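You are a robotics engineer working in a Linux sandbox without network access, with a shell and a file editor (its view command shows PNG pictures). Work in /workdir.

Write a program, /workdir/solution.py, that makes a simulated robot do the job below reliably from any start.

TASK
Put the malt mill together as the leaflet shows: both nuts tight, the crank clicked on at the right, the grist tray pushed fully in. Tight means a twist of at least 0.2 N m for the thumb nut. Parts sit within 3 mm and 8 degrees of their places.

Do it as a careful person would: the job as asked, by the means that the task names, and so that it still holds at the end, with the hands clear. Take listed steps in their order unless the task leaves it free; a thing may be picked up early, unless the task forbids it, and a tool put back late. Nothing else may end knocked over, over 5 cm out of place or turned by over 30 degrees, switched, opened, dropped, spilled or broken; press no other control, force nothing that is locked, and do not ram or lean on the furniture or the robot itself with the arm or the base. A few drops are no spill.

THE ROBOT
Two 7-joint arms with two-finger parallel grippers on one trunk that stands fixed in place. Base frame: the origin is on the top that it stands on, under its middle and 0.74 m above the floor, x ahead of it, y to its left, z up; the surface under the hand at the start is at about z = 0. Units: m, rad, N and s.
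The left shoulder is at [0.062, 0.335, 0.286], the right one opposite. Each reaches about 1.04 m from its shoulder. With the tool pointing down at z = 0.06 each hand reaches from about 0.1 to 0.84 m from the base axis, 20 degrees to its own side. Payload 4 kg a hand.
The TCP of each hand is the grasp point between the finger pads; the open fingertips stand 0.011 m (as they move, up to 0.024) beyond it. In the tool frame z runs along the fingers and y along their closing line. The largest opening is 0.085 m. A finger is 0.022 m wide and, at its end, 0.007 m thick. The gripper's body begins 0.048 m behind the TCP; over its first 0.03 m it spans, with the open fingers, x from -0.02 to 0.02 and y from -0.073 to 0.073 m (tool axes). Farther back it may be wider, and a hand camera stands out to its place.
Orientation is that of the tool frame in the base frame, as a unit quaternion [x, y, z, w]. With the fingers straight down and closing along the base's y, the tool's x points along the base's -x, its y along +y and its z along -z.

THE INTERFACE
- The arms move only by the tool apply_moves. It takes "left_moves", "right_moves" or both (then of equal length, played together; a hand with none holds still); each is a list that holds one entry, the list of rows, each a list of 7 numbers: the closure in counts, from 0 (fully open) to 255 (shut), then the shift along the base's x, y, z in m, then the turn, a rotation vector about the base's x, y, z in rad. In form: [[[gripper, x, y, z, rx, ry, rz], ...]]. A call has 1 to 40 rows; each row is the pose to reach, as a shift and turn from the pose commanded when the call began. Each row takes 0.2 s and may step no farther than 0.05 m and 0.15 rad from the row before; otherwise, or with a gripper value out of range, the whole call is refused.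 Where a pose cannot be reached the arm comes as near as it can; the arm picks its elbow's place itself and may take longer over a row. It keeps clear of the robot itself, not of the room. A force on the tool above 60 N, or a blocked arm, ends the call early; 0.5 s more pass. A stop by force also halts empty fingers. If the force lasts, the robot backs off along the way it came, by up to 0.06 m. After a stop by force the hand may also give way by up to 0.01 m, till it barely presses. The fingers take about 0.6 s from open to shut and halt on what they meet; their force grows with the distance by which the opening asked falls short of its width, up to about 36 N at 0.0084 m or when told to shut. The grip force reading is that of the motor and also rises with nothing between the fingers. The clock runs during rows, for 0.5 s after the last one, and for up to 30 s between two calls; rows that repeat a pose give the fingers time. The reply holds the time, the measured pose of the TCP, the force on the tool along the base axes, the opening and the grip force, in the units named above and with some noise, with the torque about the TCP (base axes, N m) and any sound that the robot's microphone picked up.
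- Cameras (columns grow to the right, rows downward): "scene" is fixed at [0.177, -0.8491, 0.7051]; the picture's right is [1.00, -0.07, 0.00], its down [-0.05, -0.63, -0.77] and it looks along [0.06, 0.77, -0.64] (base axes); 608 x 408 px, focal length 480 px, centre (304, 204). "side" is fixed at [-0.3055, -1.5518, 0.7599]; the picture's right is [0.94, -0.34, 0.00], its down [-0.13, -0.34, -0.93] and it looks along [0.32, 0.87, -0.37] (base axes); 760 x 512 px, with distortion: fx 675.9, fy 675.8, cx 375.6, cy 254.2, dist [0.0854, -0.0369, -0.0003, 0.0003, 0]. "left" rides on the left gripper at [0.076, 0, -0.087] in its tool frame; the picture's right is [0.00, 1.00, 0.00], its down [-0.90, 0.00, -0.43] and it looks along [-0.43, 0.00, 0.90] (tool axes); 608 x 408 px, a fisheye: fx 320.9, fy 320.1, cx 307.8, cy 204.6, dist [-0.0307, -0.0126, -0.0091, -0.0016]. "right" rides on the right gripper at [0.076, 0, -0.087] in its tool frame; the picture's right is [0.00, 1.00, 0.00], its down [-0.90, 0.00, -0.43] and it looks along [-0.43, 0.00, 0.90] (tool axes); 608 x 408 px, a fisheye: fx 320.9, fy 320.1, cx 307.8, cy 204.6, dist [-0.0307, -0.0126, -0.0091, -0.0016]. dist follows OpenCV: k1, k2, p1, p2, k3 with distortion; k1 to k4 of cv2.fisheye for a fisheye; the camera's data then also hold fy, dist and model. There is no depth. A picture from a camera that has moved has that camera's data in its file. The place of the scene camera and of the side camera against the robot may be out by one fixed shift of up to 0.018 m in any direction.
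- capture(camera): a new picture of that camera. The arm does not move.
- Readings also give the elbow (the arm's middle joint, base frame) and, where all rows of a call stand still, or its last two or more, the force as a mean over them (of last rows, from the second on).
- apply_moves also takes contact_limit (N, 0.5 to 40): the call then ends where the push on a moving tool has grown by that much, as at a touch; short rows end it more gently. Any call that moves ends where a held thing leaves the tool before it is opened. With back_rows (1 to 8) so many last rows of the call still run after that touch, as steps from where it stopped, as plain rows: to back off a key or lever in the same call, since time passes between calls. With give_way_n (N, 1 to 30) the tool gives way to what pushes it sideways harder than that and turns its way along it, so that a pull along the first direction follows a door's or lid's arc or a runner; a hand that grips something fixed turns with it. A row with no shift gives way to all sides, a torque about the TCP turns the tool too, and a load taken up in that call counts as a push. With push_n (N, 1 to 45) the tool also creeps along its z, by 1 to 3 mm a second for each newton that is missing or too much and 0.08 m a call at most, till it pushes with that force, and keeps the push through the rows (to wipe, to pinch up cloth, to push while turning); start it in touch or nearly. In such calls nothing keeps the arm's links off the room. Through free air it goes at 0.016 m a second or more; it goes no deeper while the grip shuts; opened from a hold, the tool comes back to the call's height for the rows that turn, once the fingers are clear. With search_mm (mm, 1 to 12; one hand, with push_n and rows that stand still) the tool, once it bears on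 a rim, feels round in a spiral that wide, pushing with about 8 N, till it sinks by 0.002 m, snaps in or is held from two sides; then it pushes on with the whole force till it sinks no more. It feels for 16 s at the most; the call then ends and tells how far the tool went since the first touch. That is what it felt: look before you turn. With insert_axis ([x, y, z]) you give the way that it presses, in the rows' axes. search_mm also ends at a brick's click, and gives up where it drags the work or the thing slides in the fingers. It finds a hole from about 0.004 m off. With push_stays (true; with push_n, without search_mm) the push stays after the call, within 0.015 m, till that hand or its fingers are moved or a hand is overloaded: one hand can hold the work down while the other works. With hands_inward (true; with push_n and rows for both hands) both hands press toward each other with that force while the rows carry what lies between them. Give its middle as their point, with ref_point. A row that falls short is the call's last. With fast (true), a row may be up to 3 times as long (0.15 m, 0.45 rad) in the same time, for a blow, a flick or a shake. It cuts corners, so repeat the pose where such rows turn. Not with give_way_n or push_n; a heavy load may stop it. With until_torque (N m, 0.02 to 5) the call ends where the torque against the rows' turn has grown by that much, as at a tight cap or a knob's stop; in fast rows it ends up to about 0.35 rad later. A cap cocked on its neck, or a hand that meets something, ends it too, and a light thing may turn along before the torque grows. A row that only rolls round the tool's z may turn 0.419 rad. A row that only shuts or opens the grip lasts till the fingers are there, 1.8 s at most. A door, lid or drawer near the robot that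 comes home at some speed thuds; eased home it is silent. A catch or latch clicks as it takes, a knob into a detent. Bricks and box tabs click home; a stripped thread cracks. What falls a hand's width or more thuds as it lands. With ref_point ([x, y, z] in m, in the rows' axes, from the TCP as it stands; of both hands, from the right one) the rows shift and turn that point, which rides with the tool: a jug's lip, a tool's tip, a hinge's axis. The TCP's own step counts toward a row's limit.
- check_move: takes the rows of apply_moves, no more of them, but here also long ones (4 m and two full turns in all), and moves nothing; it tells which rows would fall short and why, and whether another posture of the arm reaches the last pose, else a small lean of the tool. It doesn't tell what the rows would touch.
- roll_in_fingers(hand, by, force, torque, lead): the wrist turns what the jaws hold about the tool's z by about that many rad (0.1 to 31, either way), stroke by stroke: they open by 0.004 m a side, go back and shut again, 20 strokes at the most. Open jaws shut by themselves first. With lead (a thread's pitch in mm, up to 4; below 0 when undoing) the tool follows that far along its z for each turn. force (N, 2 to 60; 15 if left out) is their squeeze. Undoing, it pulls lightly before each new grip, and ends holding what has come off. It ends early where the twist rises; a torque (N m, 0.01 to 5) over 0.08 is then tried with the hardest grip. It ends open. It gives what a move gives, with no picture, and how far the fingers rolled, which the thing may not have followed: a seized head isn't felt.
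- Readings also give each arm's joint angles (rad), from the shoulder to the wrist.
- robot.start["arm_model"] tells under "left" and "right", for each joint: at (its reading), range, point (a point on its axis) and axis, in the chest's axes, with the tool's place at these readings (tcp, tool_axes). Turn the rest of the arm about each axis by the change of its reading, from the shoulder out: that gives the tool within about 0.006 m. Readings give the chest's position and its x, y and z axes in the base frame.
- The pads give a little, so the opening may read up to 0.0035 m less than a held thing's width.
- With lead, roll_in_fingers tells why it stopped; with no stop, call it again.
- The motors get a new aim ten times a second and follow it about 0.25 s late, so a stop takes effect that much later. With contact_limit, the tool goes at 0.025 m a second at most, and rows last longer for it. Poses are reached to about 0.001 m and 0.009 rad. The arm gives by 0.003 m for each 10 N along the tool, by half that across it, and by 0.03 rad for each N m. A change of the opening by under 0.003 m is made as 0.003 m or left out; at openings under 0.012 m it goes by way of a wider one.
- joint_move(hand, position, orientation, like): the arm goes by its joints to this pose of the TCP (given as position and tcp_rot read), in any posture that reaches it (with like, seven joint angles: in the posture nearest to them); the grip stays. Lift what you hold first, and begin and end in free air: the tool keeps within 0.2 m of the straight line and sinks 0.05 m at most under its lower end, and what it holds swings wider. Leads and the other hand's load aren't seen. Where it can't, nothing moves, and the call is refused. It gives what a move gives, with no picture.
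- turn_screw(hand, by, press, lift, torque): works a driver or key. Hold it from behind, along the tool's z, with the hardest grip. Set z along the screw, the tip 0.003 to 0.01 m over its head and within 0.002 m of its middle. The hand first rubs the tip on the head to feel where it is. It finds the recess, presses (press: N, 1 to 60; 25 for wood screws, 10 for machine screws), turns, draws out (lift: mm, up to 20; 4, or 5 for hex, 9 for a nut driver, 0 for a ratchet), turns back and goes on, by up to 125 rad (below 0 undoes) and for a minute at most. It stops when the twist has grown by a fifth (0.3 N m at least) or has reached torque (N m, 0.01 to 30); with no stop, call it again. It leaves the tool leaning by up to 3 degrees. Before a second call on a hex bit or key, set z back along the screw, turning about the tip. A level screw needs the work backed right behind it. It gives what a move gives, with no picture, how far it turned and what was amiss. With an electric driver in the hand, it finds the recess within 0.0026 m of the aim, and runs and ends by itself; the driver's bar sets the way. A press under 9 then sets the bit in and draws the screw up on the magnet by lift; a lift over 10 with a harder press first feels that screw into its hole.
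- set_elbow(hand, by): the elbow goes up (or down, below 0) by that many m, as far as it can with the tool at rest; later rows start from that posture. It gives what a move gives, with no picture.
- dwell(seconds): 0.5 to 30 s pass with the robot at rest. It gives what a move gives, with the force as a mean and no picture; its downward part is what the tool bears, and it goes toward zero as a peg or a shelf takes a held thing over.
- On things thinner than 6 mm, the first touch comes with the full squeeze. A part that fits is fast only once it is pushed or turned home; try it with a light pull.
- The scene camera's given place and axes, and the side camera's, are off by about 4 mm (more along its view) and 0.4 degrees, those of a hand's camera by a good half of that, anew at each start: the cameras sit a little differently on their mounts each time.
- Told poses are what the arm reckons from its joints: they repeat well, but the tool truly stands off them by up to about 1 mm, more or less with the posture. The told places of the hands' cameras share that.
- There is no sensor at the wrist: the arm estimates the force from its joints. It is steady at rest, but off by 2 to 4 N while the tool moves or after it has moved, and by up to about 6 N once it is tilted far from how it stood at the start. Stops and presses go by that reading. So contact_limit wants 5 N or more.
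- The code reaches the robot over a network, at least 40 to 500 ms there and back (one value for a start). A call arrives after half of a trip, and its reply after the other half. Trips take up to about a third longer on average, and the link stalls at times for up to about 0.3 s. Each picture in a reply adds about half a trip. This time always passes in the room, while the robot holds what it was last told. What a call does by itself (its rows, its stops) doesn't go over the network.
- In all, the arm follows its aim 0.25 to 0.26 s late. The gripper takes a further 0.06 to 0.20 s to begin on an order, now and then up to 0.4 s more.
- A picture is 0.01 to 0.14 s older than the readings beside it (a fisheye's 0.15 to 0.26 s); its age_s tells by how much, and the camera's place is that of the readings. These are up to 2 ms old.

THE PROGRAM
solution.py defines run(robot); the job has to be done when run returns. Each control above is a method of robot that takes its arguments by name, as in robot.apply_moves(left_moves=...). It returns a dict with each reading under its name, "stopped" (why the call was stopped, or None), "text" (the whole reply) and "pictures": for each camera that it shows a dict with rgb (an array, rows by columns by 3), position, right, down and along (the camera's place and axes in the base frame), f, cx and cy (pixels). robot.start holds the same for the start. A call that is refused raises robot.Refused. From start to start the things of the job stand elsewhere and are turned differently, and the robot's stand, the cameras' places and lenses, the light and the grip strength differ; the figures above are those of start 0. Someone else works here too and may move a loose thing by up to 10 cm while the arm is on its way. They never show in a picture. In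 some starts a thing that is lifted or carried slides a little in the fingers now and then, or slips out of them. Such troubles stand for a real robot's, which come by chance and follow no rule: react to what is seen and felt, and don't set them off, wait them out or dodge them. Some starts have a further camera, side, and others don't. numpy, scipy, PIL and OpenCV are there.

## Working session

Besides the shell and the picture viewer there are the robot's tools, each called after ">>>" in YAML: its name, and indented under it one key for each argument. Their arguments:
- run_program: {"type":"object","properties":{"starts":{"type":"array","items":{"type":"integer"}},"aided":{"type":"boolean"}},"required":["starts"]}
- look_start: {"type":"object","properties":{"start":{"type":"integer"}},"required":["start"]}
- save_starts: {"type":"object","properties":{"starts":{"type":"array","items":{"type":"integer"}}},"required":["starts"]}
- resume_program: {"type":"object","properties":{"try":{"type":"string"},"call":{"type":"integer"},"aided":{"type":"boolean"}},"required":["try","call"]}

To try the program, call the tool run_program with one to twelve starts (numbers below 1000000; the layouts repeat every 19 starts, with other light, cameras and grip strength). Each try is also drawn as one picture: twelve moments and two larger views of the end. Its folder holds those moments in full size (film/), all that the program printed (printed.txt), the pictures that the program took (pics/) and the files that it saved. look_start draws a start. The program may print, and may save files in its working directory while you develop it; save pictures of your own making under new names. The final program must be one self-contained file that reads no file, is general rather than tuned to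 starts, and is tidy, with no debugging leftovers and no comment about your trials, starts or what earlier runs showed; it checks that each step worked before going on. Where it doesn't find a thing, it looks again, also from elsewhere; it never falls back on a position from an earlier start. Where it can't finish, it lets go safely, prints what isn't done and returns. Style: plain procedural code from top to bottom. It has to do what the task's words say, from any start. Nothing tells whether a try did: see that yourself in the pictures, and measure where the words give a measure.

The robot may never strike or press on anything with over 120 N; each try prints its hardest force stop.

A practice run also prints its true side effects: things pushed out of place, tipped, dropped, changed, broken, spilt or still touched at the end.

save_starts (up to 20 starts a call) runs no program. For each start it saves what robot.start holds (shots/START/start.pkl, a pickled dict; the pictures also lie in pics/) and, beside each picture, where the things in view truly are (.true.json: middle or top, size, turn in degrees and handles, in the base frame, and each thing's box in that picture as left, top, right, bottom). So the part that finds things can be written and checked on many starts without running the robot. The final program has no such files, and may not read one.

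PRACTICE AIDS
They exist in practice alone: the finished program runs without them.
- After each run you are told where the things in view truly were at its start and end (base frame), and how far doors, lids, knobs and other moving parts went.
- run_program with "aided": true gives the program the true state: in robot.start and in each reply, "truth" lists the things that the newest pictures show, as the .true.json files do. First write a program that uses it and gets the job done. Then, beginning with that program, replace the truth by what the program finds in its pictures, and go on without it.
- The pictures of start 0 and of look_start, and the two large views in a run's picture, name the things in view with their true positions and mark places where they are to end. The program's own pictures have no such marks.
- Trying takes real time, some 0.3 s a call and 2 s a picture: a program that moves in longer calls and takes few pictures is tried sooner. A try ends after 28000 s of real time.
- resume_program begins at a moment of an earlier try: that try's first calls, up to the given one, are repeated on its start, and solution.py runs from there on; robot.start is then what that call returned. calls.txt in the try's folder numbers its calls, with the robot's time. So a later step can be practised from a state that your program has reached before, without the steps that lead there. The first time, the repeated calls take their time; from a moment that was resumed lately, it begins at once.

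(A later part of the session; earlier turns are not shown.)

```bash
cd /workdir; ls; wc -l src/*.py; cat solution.py; cat dev/hook.py; ls runs | tail -20
```

```text
dev
log.txt
pics
runs
shots
solution.py
src
src_v1
src_v2
src_v3
src_v4
start0
  230 src/a_geo.py
  244 src/b_mot.py
  268 src/c_vis.py
  168 src/d_plan.py
  263 src/e_find.py
  376 src/f_job.py
 1549 total
exec(open('/workdir/dev/hook.py').read())
# development wrapper: logs calls, fits and truth into log.txt, and keeps the views
exec(open('/workdir/dev/load.py').read())
import traceback,builtins,copy,os
LOG=open('log.txt','w'); VIEWS=[]; SNAP={}; NCALL=[0]; TRUTH={}; T0=time.time(); LIMIT=3000
class TimeUp(BaseException): pass
def log(*a): builtins.print(*a,file=LOG,flush=True)
def print(*a): log('PRINT',*a); builtins.print(*[str(x)[:150] for x in a])
def mm(v): return '('+','.join(f'{x/MM:.1f}' for x in v)+')'
def m0(v): return '('+','.join(f'{x/MM:.0f}' for x in v)+')'
def dg(v): return '('+','.join(f'{np.degrees(x):.1f}' for x in v)+')'
def middle_of(name,T): b=shape(kind_of(name)); return apply(T,(b['low']+b['high'])/2)
class Proxy:
    def __init__(s,r): s.r=r
    def __getattr__(s,k): return getattr(s.r,k)
    def capture(s,camera):
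        r=s.r.capture(camera=camera)
        for t in r.get('truth',[]): TRUTH[t['name'],tuple(t['centre'])]=t
        return r
_call=call
def call(control,**a):
    if time.time()-T0>LIMIT: raise TimeUp
    r=_call(control,**a); NCALL[0]+=1
    h=a.get('hand') or ('left' if 'left_moves' in a else 'right')
    if r['stopped'] or 'heard' in r or control=='roll_in_fingers' or 'contact_limit' in a or 'push_n' in a:
        ex={k:v for k,v in r.items() if not k.startswith(('left','right','chest','text','truth','pictures','stop','arm_model')) and k!='t'}
        log(f"    {control[:5]} t{r['t']} {h[0]} p{mm(r[h+'_position'])} F{r[h+'_force']} w{r[h+'_width']/MM:.1f} q{np.round(r[h+'_joint angles'],1)}",ex,'touch' if 'force on the tool changed' in (r['stopped'] or '') else (r['stopped'] or '')[:150])
        if 'search_mm' in a: log('      ',[l for l in r['text'].split('\n') if not l.startswith(('left','right','chest','t:'))])
    return r
_look=look
def look(hand):
    v=_look(hand); v['id']=len(VIEWS); v['t']=state['readings']['t']; v['fits']=[]; v['things']=dict(things); v['mount']=dict(state['mount'])
    VIEWS.append({**{k:x for k,x in v.items() if k not in('image','fresh')},'rgb':cv2.imencode('.png',v['rgb'])[1]})
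    return v
_fit=fit; QUIET=[0]
def fit(name,views,T,spread,slack=0,axes=None):
    U,b=_fit(name,views,T,spread,slack,axes)
    if not QUIET[0]:
        A=pose(T[:3,3]) if axes is None else axes
        d=A[:3,:3].T@(U[:3,3]-T[:3,3]); r=A[:3,:3].T@turn_of(U@inv(T))
        log(f"    fit {name} v{[v['id'] for v in views]} b{b:.2f} d{mm(d)} r{dg(r)} at{mm(U[:3,3])}")
        for v in views: v['fits'].append((name,T,U,b))
    return U,b
CASES=[]
def _quiet(f):
    def g(*a,**k):
        QUIET[0]+=1; n=len(VIEWS); old=dict(things); t0=time.process_time()
        try: r=f(*a,**k)
        finally: QUIET[0]-=1
        if f.__name__=='in_hand':
            T=things[a[0]]; U=r[1]; A=a[1]['tool']; a[1]['fits'].append((a[0],T,U,r[0]))
            log(f"    fit {a[0]} v[{a[1]['id']}] m{r[0]:.2f} d{mm(A[:3,:3].T@(U@inv(T)@A-A)[:3,3])} r{dg(A[:3,:3].T@turn_of(U@inv(T)))} at{mm(U[:3,3])}")
        if f.__name__=='find_parts': log('  parts',{n:mm(T[:2,3]) for n,T in things.items()})
        if f.__name__=='look_again' and any(things.get(n) is not old[n] for n in old): log('    moved',[(n,m0(old[n][:3,3]),n in things and m0(things[n][:3,3])) for n in old if things.get(n) is not old[n]])
        if f.__name__=='suspects': log('    suspects',[v['id'] for v in a[1]],[m0(p[0]) for p in r])
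        if f.__name__=='closely':
            log('    closely',list(range(n,len(VIEWS))),m0(a[3]),round(r[0],2),r[1] is not None and (m0(middle_of(a[0],r[1])),tilt(r[1])),f'cpu {time.process_time()-t0:.0f}')
            [v['fits'].append((a[0],r[1],r[1],r[0])) for v in VIEWS[n:] if r[1] is not None]
            CASES.append(dict(name=a[0],far=[v['id'] for v in a[1]],close=list(range(n,len(VIEWS))),last=a[2],place=a[3:],result=r,truth=truths(a[0])))
        return r
    return g
def truths(name): return [(t['centre'],t['yaw'],t['tilt']) for t in TRUTH.values() if kind_of(name) in t['name']]
def tilt(T): return round(np.degrees(np.arccos(np.clip(T[2,2],-1,1))))
for _n in ('in_hand','find_parts','find_frame','find_leaflet','suspects','closely','look_again'): globals()[_n]=_quiet(globals()[_n])
_find_again=find_again
def find_again(name):
    TRUTH.clear()
    try: _find_again(name)
    finally: log('    truth',truths(name))
_choose=choose; _feasible=feasible; NF=[0]
def feasible(*a): NF[0]+=1; return _feasible(*a)
def choose(name,goals,off,*a):
    t0=time.process_time(); n=NF[0]; r=_choose(name,goals,off,*a)
    log(f'  choose {name} of {len(goals)} cpu {time.process_time()-t0:.1f} checks {NF[0]-n}',r and (r[0],'lean',180-tilt(things[name]@r[1]['tool']),180-tilt(r[2]@r[1]['tool']),'to',mm(r[2][:3,3]),tilt(r[2])))
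    return r
def _trace(f):
    def g(*a,**k):
        log(f"{'' if f.__name__=='persist' else '  '}{f.__name__} t{state['readings']['t']}",*[getattr(x,'__name__',x) for x in a if isinstance(x,str) or callable(x)],*[f"cost {x['cost']:.1f} w{x['width']/MM:.0f}" for x in a if isinstance(x,dict)])
        if f.__name__ in('persist','take'): SNAP[state['readings']['t'],len(SNAP)]=(getattr(a[0],'__name__','take'),a[f.__name__=='persist'],dict(things),copy.deepcopy({k:v for k,v in state.items() if k not in('robot','readings','overview')}))
        try: r=f(*a,**k)
        except Exception as e:
            if f.__name__=='persist' or not isinstance(e,Stuck): log('EXC',repr(e),'' if isinstance(e,Stuck) else traceback.format_exc()[-700:])
            raise
        if f.__name__=='calibrate': log('    ',round(r,2),mm(things['frame'][:3,3]),mm(state['mount'][a[0]][:3,3]))
        if f.__name__=='pick': log('    width',reading(a[1],'width'),'grip',reading(a[1],'grip_force'))
        return r
    g.__name__=f.__name__
    return g
for _n in ('persist','take','pick','bring','release','set_down','check_seat','free_hand','find_again','calibrate','drag','put_aside'): globals()[_n]=_trace(globals()[_n])
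_run=run
def run(robot):
    try: _run(Proxy(robot))
    except TimeUp: print('time is up')
    finally:
        log('END t',state['readings']['t'],'real',round(time.time()-T0),state['readings'].get('stops so far'))
        pickle.dump((VIEWS,SNAP,CASES),open('views.pkl','wb'))
028_start122
029_start132
029_start133
029_start134
029_start135
029_start136
029_start137
030_start135
031_start138
031_start139
031_start140
031_start141
031_start142
031_start143
031_start144
031_start145
031_start146
031_start147
031_start148
031_start149
```

```bash
cd /workdir; cat src/a_geo.py src/b_mot.py
```

```text
"""Put the malt mill together in the order of its leaflet.

The hand cameras find each part by fitting its shape to the edges in their pictures. For every part a hand and a grasp
are chosen that reach it and its seat without touching anything else. Each part is looked at before it is taken, in the
fingers, and on its seat. Shapes are written in mm; everything else is in m, rad and N.
"""
from functools import lru_cache
from heapq import heappop, heappush
from itertools import islice, product

import cv2
import numpy as np
from scipy.spatial import ConvexHull
from scipy.spatial.transform import Rotation

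MM = 0.001
PI = np.pi
CELL = 0.0025
LAYER = 0.005
OPEN = 0.0853
SIDE = {"left": 1, "right": -1}
DOWN = np.diag([-1.0, 1.0, -1.0, 1.0])

state = {}      # the robot, its latest readings and what its fingers were told
things = {}     # name -> pose in the base frame; a name begins with the kind of its shape


class Stuck(Exception):
    """A step cannot be done as things stand."""


# ---------------------------------------------------------------- poses

def pose(at=(0, 0, 0), turn=(0, 0, 0)):
    T = np.eye(4)
    T[:3, :3] = Rotation.from_rotvec(turn).as_matrix()
    T[:3, 3] = at
    return T


def flat(x, y, z=0.0, yaw=0.0):
    return pose((x, y, z), (0, 0, yaw))


def aim(at, yaw=0.0, pitch=0.0, roll=0.0):
    """A tool pose. With no angles it points down and has its camera toward the robot; pitch points it ahead."""
    return flat(*at, yaw) @ pose(turn=(0, -pitch, 0)) @ pose(turn=(roll, 0, 0)) @ DOWN


def raised(T, by):
    return flat(0, 0, by) @ T


def inv(T):
    back = np.eye(4)
    back[:3, :3] = T[:3, :3].T
    back[:3, 3] = -T[:3, :3].T @ T[:3, 3]
    return back


def apply(T, points):
    return np.asarray(points) @ T[:3, :3].T + T[:3, 3]


def turn_of(T):
    return Rotation.from_matrix(T[:3, :3]).as_rotvec()


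def distance(A, B):
    return np.linalg.norm(A[:3, 3] - B[:3, 3])


def wrap(angle):
    return (angle + PI) % (2 * PI) - PI


# ---------------------------------------------------------------- shapes, as sets of convex solids

def box(x0, x1, y0, y1, z0, z1):
    return np.array(list(product((x0, x1), (y0, y1), (z0, z1)))) * MM


def circle(axis, u, v, w, radius, sides=12):
    a = np.arange(sides) * 2 * PI / sides
    points = np.stack([u + radius * np.cos(a), v + radius * np.sin(a), np.full(sides, w)], 1) * MM
    return points if axis == "z" else points[:, [0, 2, 1]]


def rod(axis, u, v, *profile, sides=24):
    """A turned solid along y or z; the profile lists (place on the axis, radius)."""
    return np.vstack([circle(axis, u, v, w, radius, sides) for w, radius in profile])


def walls(low, high, thick):
    """Four walls from one rectangle (half x, half y, z) to another."""
    return [np.array([(s * (x - d), k * y, z) if along_y else (k * x, s * (y - d), z)
                      for (x, y, z), d, k in product((low, high), (0, thick), (1, -1))]) * MM
            for s, along_y in product((1, -1), (True, False))]


def with_mirror(solids):
    return solids + [solid * [1, -1, 1] for solid in solids]


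def fingertip(width):
    """How far the fingertips stand beyond the TCP at this opening."""
    return np.sqrt(0.057 ** 2 - (width / 2 - 0.006) ** 2) - 0.0327


def fingers(width, x):
    """The fingers, their links and the palm in the tool frame; links and palm reach x mm from the closing plane."""
    h, t = width / MM / 2, fingertip(width) / MM
    finger = np.vstack([box(-8, 8, h, h + 7, t - 37, t), box(-11, 11, h, h + 7, t - 37, t - 3),
                        box(-11, 11, h, h + 13, t - 37, t - 7)])
    links = np.vstack([box(-x, x, h, h + 14, t - 45, t - 35), box(-x, x, h, h + 33, t - 50, t - 45),
                       box(-x, x, 10, 66 + h / 4, -90, -70)])
    return with_mirror([finger, links]) + [box(-x, x, -43, 43, -100, -44)]


WRIST = [rod("z", 0, 0, (-96, 47), (-360, 51), sides=12), box(-60, 0, -22, 22, -120, -78),
         box(40, 104, -29, 29, -125, -78), box(0, 88, -49, 49, -170, -131)]

# kind -> (solids, rims of holes). The frame's origin lies on the table under the middle of the roller.
SHAPES = {
    "frame": ([box(-48, 57.5, -65.5, 65.5, 0, 4), box(46, 52, -31, 31, 4, 59)] + with_mirror([
        box(-38, 52, 31, 48.8, 4, 68), box(-38, 17.6, 31, 48.8, 68, 85.5), box(-38, -6.4, 31, 48.8, 85.5, 98),
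        box(6.4, 17.6, 31, 48.8, 85.5, 98), box(17.6, 24.4, 36, 48.8, 68, 98), box(24.4, 52, 31, 48.8, 68, 98),
        rod("z", -21, 40, (98, 2.9), (126.3, 2.9), (127.5, 1.9), sides=16),
        rod("z", 21, 40, (98, 3), (118.2, 3), (122.2, 1.6), sides=16)]),
        with_mirror([circle("z", x, 58, 4.5, 3) for x in (-38, 48)])),
    "roller": ([rod("y", 0, 0, (-30, 15), (-28, 17), (28, 17), (30, 15)), rod("y", 0, 0, (-55.6, 6), (51, 6)),
                rod("y", 0, 0, (-73.4, 3.4), (-71.4, 4.9), (-55.6, 4.9))], []),
    "plate": ([box(-2.7, 2.7, -35.6, 35.6, 0, 29.5), box(-2.7, 2.7, -20, 20, 29.5, 55.6)], []),
    "cap": ([box(-30.9, 30.9, -8.9, 8.9, 0, 11.9)], [circle("z", x, 0, z, 3.4) for x in (-21, 21) for z in (0, 11.9)]),
    "nut": ([rod("z", 0, 0, (4, 12.5), (14, 12.5)), rod("z", 0, 0, (0, 7), (4, 7))],
            [circle("z", 0, 0, z, 3.3) for z in (0, 14)]),
    "hopper": (walls((45, 61.9, 62), (45, 61.9, 83.9), 2) + walls((15, 30, 4.6), (45, 61.9, 62), 2)
               + with_mirror([box(-18, 18, 28, 48.5, 0, 4.6), box(-30, 30, 53, 60, 62, 64)])
               + [box(13, 18, -28, 28, 0, 4.6), box(-18, -13, -28, 28, 0, 4.6)],
               with_mirror([circle("z", 0, 40, 4.6, 3.3)])),
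    "guard": ([box(35, 41, -58, 58, 0, 3), box(-41, -35, -58, 58, 0, 3), box(-35, 35, -12.3, 12.3, 0, 3),
               rod("z", 0, 0, (3, 7.9), (26.7, 7.9), (27.7, 6.9))]
              + with_mirror([box(-35, 35, y0, y1, 0, 3) for y0, y1 in ((21.7, 27.4), (36.8, 42.5), (52, 58))]), []),
    "crank": ([rod("y", 0, 0, (0, 10.9), (-21.8, 10.9)), box(0, 67.5, -13.5, -20.5, -8.5, 8.5),
               rod("y", 60, 0, (-20.5, 8.2), (-25.5, 10.7), (-57.5, 10.7), (-62.5, 7.7))], [circle("y", 0, 0, 0, 5)]),
    "tray": (walls((45, 29.2, 0), (45, 29.2, 40), 2.5) + [box(-45, 45, -29.2, 29.2, 0, 2.5),
                                                         box(-69.5, -45, -3.9, 3.9, 11, 34.5)], []),
    "cradle": ([box(-26, 26, -40, 40, 0, 4), box(-15, -12, -27, 27, 4, 10), box(12, 15, -27, 27, 4, 10)], []),
    "rack": ([box(-14, 14, -43.5, 43.5, 0, 15)], [box(-3.5, 3.5, -36.5, 36.5, 15, 15)[[0, 2, 6, 4]]]),
    "leaflet": ([np.vstack([box(0, 193, -210, 210, 0, 0), box(162, 168, -210, 210, 257, 257)])], []),
    "wall": ([box(340, 500, -900, 900, 0, 600), box(270, 500, -900, 900, 290, 345)], []),
    "pipework": ([box(-160, 115, -800, -448, 0, 30), box(90, 340, -1000, -560, 0, 260)], []),
    "trunk": (with_mirror([rod("z", 62, 335, (0, 52), (240, 52), sides=12),
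                           rod("z", 62, 335, (240, 75), (450, 75), sides=12)])
              + [rod("z", 0, 0, (0, 50), (150, 50), sides=12)], []),
}


def kind_of(name):
    return name.split()[0]


def build(solids, rims=(), step=0.003):
    """Points along the outer edges of a shape, each with its direction and its two faces, and the solids' planes."""
    hulls = [ConvexHull(solid) for solid in solids]
    planes = [np.unique(hull.equations.round(7), axis=0) for hull in hulls]
    edges = [(a, b, np.zeros(3), np.zeros(3)) for rim in rims for a, b in zip(rim, np.roll(rim, 1, 0))]
    for hull in hulls:
        normals = hull.equations[:, :3]
        edges += [(*hull.points[np.delete(hull.simplices[i], k)], normals[i], normals[j])
                  for (i, k), j in np.ndenumerate(hull.neighbors) if i < j and normals[i] @ normals[j] < 0.9999]
    samples = []
    for a, b, one, other in edges:
        length = np.linalg.norm(b - a)
        count = max(1, round(length / step))
        samples += [(a + (b - a) * (i + 0.5) / count, (b - a) / length, one, other) for i in range(count)]
    points, along, one, other = np.array(samples).transpose(1, 0, 2)
    sharp = (one * other).sum(1) < 0.9
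    u = np.cross(along, [0.31, 0.53, 0.79])
    u /= np.linalg.norm(u, axis=1, keepdims=True)
    a = np.arange(24)[:, None] * PI / 12
    around = points[:, None] + 0.2 * MM * (np.cos(a) * u[:, None] + np.sin(a) * np.cross(along, u)[:, None])
    buried = np.any([(around @ p[:, :3].T + p[:, 3] < 1e-6).all(2) for p in planes], 0).sum(1)
    keep = (buried < 22) & ((abs(buried - 12) > 1) | ~sharp | ~one.any(1))
    corners = np.vstack([*solids, *(solid.mean(0) for solid in solids)])
    return {"points": points[keep], "along": along[keep], "one": one[keep], "other": other[keep], "sharp": sharp[keep],
            "planes": planes, "skin": np.vstack([corners, points[keep]]), "low": corners.min(0), "high": corners.max(0),
            "radius": np.linalg.norm(corners, axis=1).max()}


@lru_cache(None)
def shape(kind):
    return build(*SHAPES[kind], step={"wall": 0.012, "pipework": 0.02, "trunk": 0.02, "leaflet": 0.008}.get(kind, 0.003))


@lru_cache(None)
def hand_shape(width_mm):
    return build(fingers(width_mm * MM, 23) + WRIST, step=0.008)


@lru_cache(None)
def finger_shape(width_mm):
    return build(fingers(width_mm * MM, 12), step=0.05)


def bounds(name, T):
    """The lowest and the highest x, y and z of a thing at this pose."""
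    points = apply(T, shape(kind_of(name))["skin"])
    return np.array([points.min(0), points.max(0)])


def gaps(points, body, T, far):
    """About how far each point is from a shape at this pose, up to far; below 0 where it lies in it."""
    points, apart = apply(inv(T), points), np.full(len(points), float(far))
    near = ((points > body["low"] - far) & (points < body["high"] + far)).all(1)
    if near.any():
        apart[near] = np.min([(points[near] @ p[:, :3].T + p[:, 3]).max(1) for p in body["planes"]], 0).clip(None, far)
    return apart


def gap(one, A, other, B, far):
    """About how far two shapes at these poses are apart, up to far; below 0 where they overlap."""
    if distance(A, B) > one["radius"] + other["radius"] + far:
        return far
    return min(gaps(apply(A, one["skin"]), other, B, far).min(), gaps(apply(B, other["skin"]), one, A, far).min())


def clearance(body, T, but=(), far=0.03):
    """The gap from a shape at this pose to the nearest thing, up to far."""
    return min(gap(body, T, shape(kind_of(name)), at, far) for name, at in things.items() if name not in but)


# ---------------------------------------------------------------- moving


def call(control, **arguments):
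    reply = getattr(state["robot"], control)(**arguments)
    state["readings"].update(reply)
    return reply


def reading(hand, name):
    return state["readings"][f"{hand}_{name}"]


def tool(hand):
    return pose(reading(hand, "position"), Rotation.from_quat(reading(hand, "tcp_rot")).as_rotvec())


def shoulder(hand):
    return np.array([0.062, 0.335 * SIDE[hand], 0.286])


def wrist(hand, T):
    """The wrist's centre as seen from the shoulder."""
    return T[:3, 3] - 0.31 * T[:3, 2] - shoulder(hand)


def heading(T):
    """The tool's turn about the vertical, apart from its lean."""
    return np.arctan2(-T[1, 0] - T[0, 1], T[1, 1] - T[0, 0])


def twist_of(hand, T, near=0.0):
    """The last joint's twist for a tool pose: of those that are whole turns apart, the one nearest to near."""
    x, y, _ = wrist(hand, T)
    return near + wrap(PI - SIDE[hand] * (heading(T) - np.arctan2(y, x)) - near)


def polar(hand, T, near=0.0):
    """A tool pose as the wrist's bearing, radius and height, the last joint's twist, and the tool's lean."""
    x, y, z = wrist(hand, T)
    lean = turn_of(T @ DOWN @ flat(0, 0, 0, -heading(T)))
    return np.array([np.arctan2(y, x), np.hypot(x, y), z, twist_of(hand, T, near), *lean[:2]])


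def from_polar(hand, bearing, radius, z, twist, lean_x, lean_y):
    T = pose(turn=(lean_x, lean_y, 0)) @ aim((0, 0, 0), bearing + SIDE[hand] * (PI - twist))
    T[:3, 3] = shoulder(hand) + [radius * np.cos(bearing), radius * np.sin(bearing), z] + 0.31 * T[:3, 2]
    return T


def in_reach(hand, T):
    return 0.25 < np.linalg.norm(wrist(hand, T)) < 0.722


def strain(hand, T):
    """0 for an easy pose, more toward the ends of the arm's reach and of its twist, infinite beyond them."""
    twist, stretch = abs(twist_of(hand, T)), np.linalg.norm(wrist(hand, T))
    if not in_reach(hand, T) or twist > 2.95:
        return np.inf
    return max(0, twist - 2.5) + 8 * max(0, 0.31 - stretch, stretch - 0.66)


def fractions(steps):
    """Shares of a way that takes so many full steps, beginning and ending gently."""
    if steps <= 1:
        return np.ones(1)
    speeds = np.r_[0.35, 0.7, np.ones(max(0, int(np.ceil(steps - 2.1)))), 0.7, 0.35]
    return np.cumsum(speeds) / speeds.sum()


def line(A, B, step=0.035):
    shift, turn = B[:3, 3] - A[:3, 3], turn_of(B @ inv(A))
    shares = fractions(max(np.linalg.norm(shift) / step, np.linalg.norm(turn) / 0.13))
    return [pose(A[:3, 3] + shift * f, turn_of(pose(turn=turn * f) @ A)) for f in shares]


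def arc(hand, A, B, twist):
    """A swing about the shoulder, which keeps the last joint inside its range."""
    a, b = polar(hand, A, twist), polar(hand, B)
    coarse = [from_polar(hand, *(a + (b - a) * f)) for f in np.linspace(0, 1, 11)]
    steps = 10 * max(max(distance(P, Q) / 0.033, np.linalg.norm(turn_of(Q @ inv(P))) / 0.135)
                     for P, Q in zip(coarse, coarse[1:]))
    return [from_polar(hand, *(a + (b - a) * f)) for f in fractions(steps)]


def rows_for(hand, poses):
    A = tool(hand)
    return [[state["closure"][hand], *(T[:3, 3] - A[:3, 3]).tolist(), *turn_of(T @ inv(A)).tolist()] for T in poses]


def play(hand, poses, **options):
    """Lead the tool through the poses; returns why it was stopped, or None."""
    while poses:
        rows = rows_for(hand, poses[:40])
        count = next((i for i, row in enumerate(rows) if np.linalg.norm(row[4:]) > 2.9), len(rows))
        stopped = call("apply_moves", **{f"{hand}_moves": [rows[:count]]}, **options)["stopped"]
        poses = poses[count:]
        if stopped or (poses and distance(tool(hand), poses[0]) > 0.049):
            return stopped or "the arm fell short"
    return None


def move(hand, T, step=0.035, **options):
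    return play(hand, line(tool(hand), T, step) + [T], **options)


def settle(hand, T):
    """Go to a pose nearby, and make up for what the arm falls short."""
    for _ in range(3):
        move(hand, T, 0.02)
        if distance(tool(hand), T) < 0.4 * MM and np.linalg.norm(turn_of(T @ inv(tool(hand)))) < 0.006:
            return


def closure_for(width):
    return float(np.clip(255 * (1 - width / OPEN), 0, 255))


def set_fingers(hand, width):
    if closure_for(width) != state["closure"][hand]:
        state["closure"][hand] = closure_for(width)
        play(hand, [tool(hand)])


def room(hand, T, load=None):
    """How far the hand at this pose, and its load if it has one, are from all things."""
    if not in_reach(hand, T):
        return -1.0
    if not load:
        return clearance(hand_shape(round(reading(hand, "width") / 0.01) * 10), T)
    return min(clearance(hand_shape(round(load["width"] / MM)), T, [load["name"]]),
               clearance(shape(kind_of(load["name"])), T @ inv(load["tool"]), [load["name"]]))


def route(hand, A, B, load=None, twist=0.0):
    """Poses that swing from A to B and rise over whatever stands in the way, a load staying low; or None."""
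    def bottom(T):
        return bounds(load["name"], T @ inv(load["tool"]))[0, 2] if load else T[2, 3] - 0.02

    @lru_cache(None)
    def stop(i, level):
        T = raised(across[i], level * 0.02 - bottom(across[i]))
        free = room(hand, T, load) if level >= lowest and T[2, 3] < 0.47 else -1
        if free < (at_first if i == 0 else -0.002 if i == last else 0.004):
            return T, np.inf
        return T, 1 + 0.15 * level * bool(load) + 600 * max(0, 0.022 - free)

    across = [A] + arc(hand, A, raised(B, bottom(A) - bottom(B)), twist)
    last, lowest, at_first = len(across) - 1, 2 if load else 5, np.clip(room(hand, A, load), -0.5, 0) - 0.003
    begin, end = (max(lowest, round(bottom(T) / 0.02)) for T in (A, B))
    ways, reached = [(0, 0, begin, [])], set()
    while ways:
        cost, i, level, before = heappop(ways)
        if (i, level) == (last, end):
            return line(A, stop(0, begin)[0]) + [stop(*at)[0] for at in before] + line(stop(last, end)[0], B)
        if (i, level) not in reached:
            reached.add((i, level))
            for ahead, up in ((1, 0), (1, 1), (1, -1), (0, 1), (0, -1)):
                at = i + ahead, level + up
                if at[0] <= last and stop(*at)[1] < np.inf:
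                    heappush(ways, (cost + stop(*at)[1] - ahead + 0.1 * abs(up), *at, before + [at]))
    return None


def feasible(hand, poses):
    """Whether the arm, as it stands now, can follow these poses."""
    rows = np.array(rows_for(hand, poses[::-max(3, int(np.ceil(len(poses) / 39)))][::-1]))
    for before, row in zip(rows, rows[1:]):
        angle = np.linalg.norm(row[4:]) + 1e-9
        row[4:] = min((row[4:] * (1 + k * 2 * PI / angle) for k in (-1, 0, 1)),
                      key=lambda turn: np.linalg.norm(turn - before[4:]))
    try:
        return "every row is in reach" in state["robot"].check_move(**{f"{hand}_moves": [rows.tolist()]})["text"]
    except state["robot"].Refused:
        return False


def twist_now(hand):
    """The last joint's twist, with that of the forearm counted in."""
    joints = reading(hand, "joint angles")
    return joints[6] + wrap(2 * joints[4]) / 2 * abs(np.cos(joints[5]))


def check_hold(hand):
    """Make sure that the fingers still hold their load, and note where it is."""
    load = state["load"]
    things[load["name"]] = tool(hand) @ inv(load["tool"])
    if reading(hand, "width") < max(load["width"] / 2, load["width"] - 8 * MM):
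        state["load"] = None
        raise Stuck("it slipped out of the fingers")


def clear_way(hand, T):
    """A route to a pose that the arm, as it stands and with its load, can follow; or None."""
    poses = route(hand, tool(hand), T, state["load"], twist_now(hand))
    return poses + [T] if poses and feasible(hand, poses) else None


def travel(hand, T):
    """Go to a pose over everything that stands in the way."""
    poses = route(hand, tool(hand), T, state["load"], twist_now(hand))
    if poses is None:
        raise Stuck(f"the {hand} hand has no clear way")
    stopped = play(hand, poses + [T])
    if state["load"]:
        check_hold(hand)
    if stopped:
        raise Stuck(f"the {hand} hand was stopped on its way ({stopped})")


def by_joints(hand, T):
    """Go to a pose high above the table by the joints, into the posture with the elbow up; returns whether it could."""
    bearing, _, _, twist = polar(hand, T)[:4]
    try:
        return not call("joint_move", hand=hand, position=T[:3, 3].tolist(),
                        orientation=Rotation.from_matrix(T[:3, :3]).as_quat().tolist(),
                        like=[-SIDE[hand] * bearing, 0.1, 0.0, 1.55, 0.0, 1.5, twist])["stopped"]
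    except state["robot"].Refused:
        return False


def parked(hand, lean=0.0):
    bearing = 0.95 * SIDE[hand]
    return from_polar(hand, bearing, 0.33, 0.40, 0.5, lean * np.sin(bearing), -lean * np.cos(bearing))


def park(hand):
    """Take the hand out to its own side. A wrist that has turned over is set right with the tool pointing outward."""
    if distance(tool(hand), parked(hand)) > 0.01:
        travel(hand, parked(hand))
        for lean in (0, 0.6, 1.1):
            move(hand, parked(hand, lean))
            if by_joints(hand, parked(hand, lean)):
                break
        move(hand, parked(hand))


def use(hand):
    """Make room for this hand to work."""
    if state["busy"] != hand:
        park("left" if hand == "right" else "right")
        state["busy"] = hand
```

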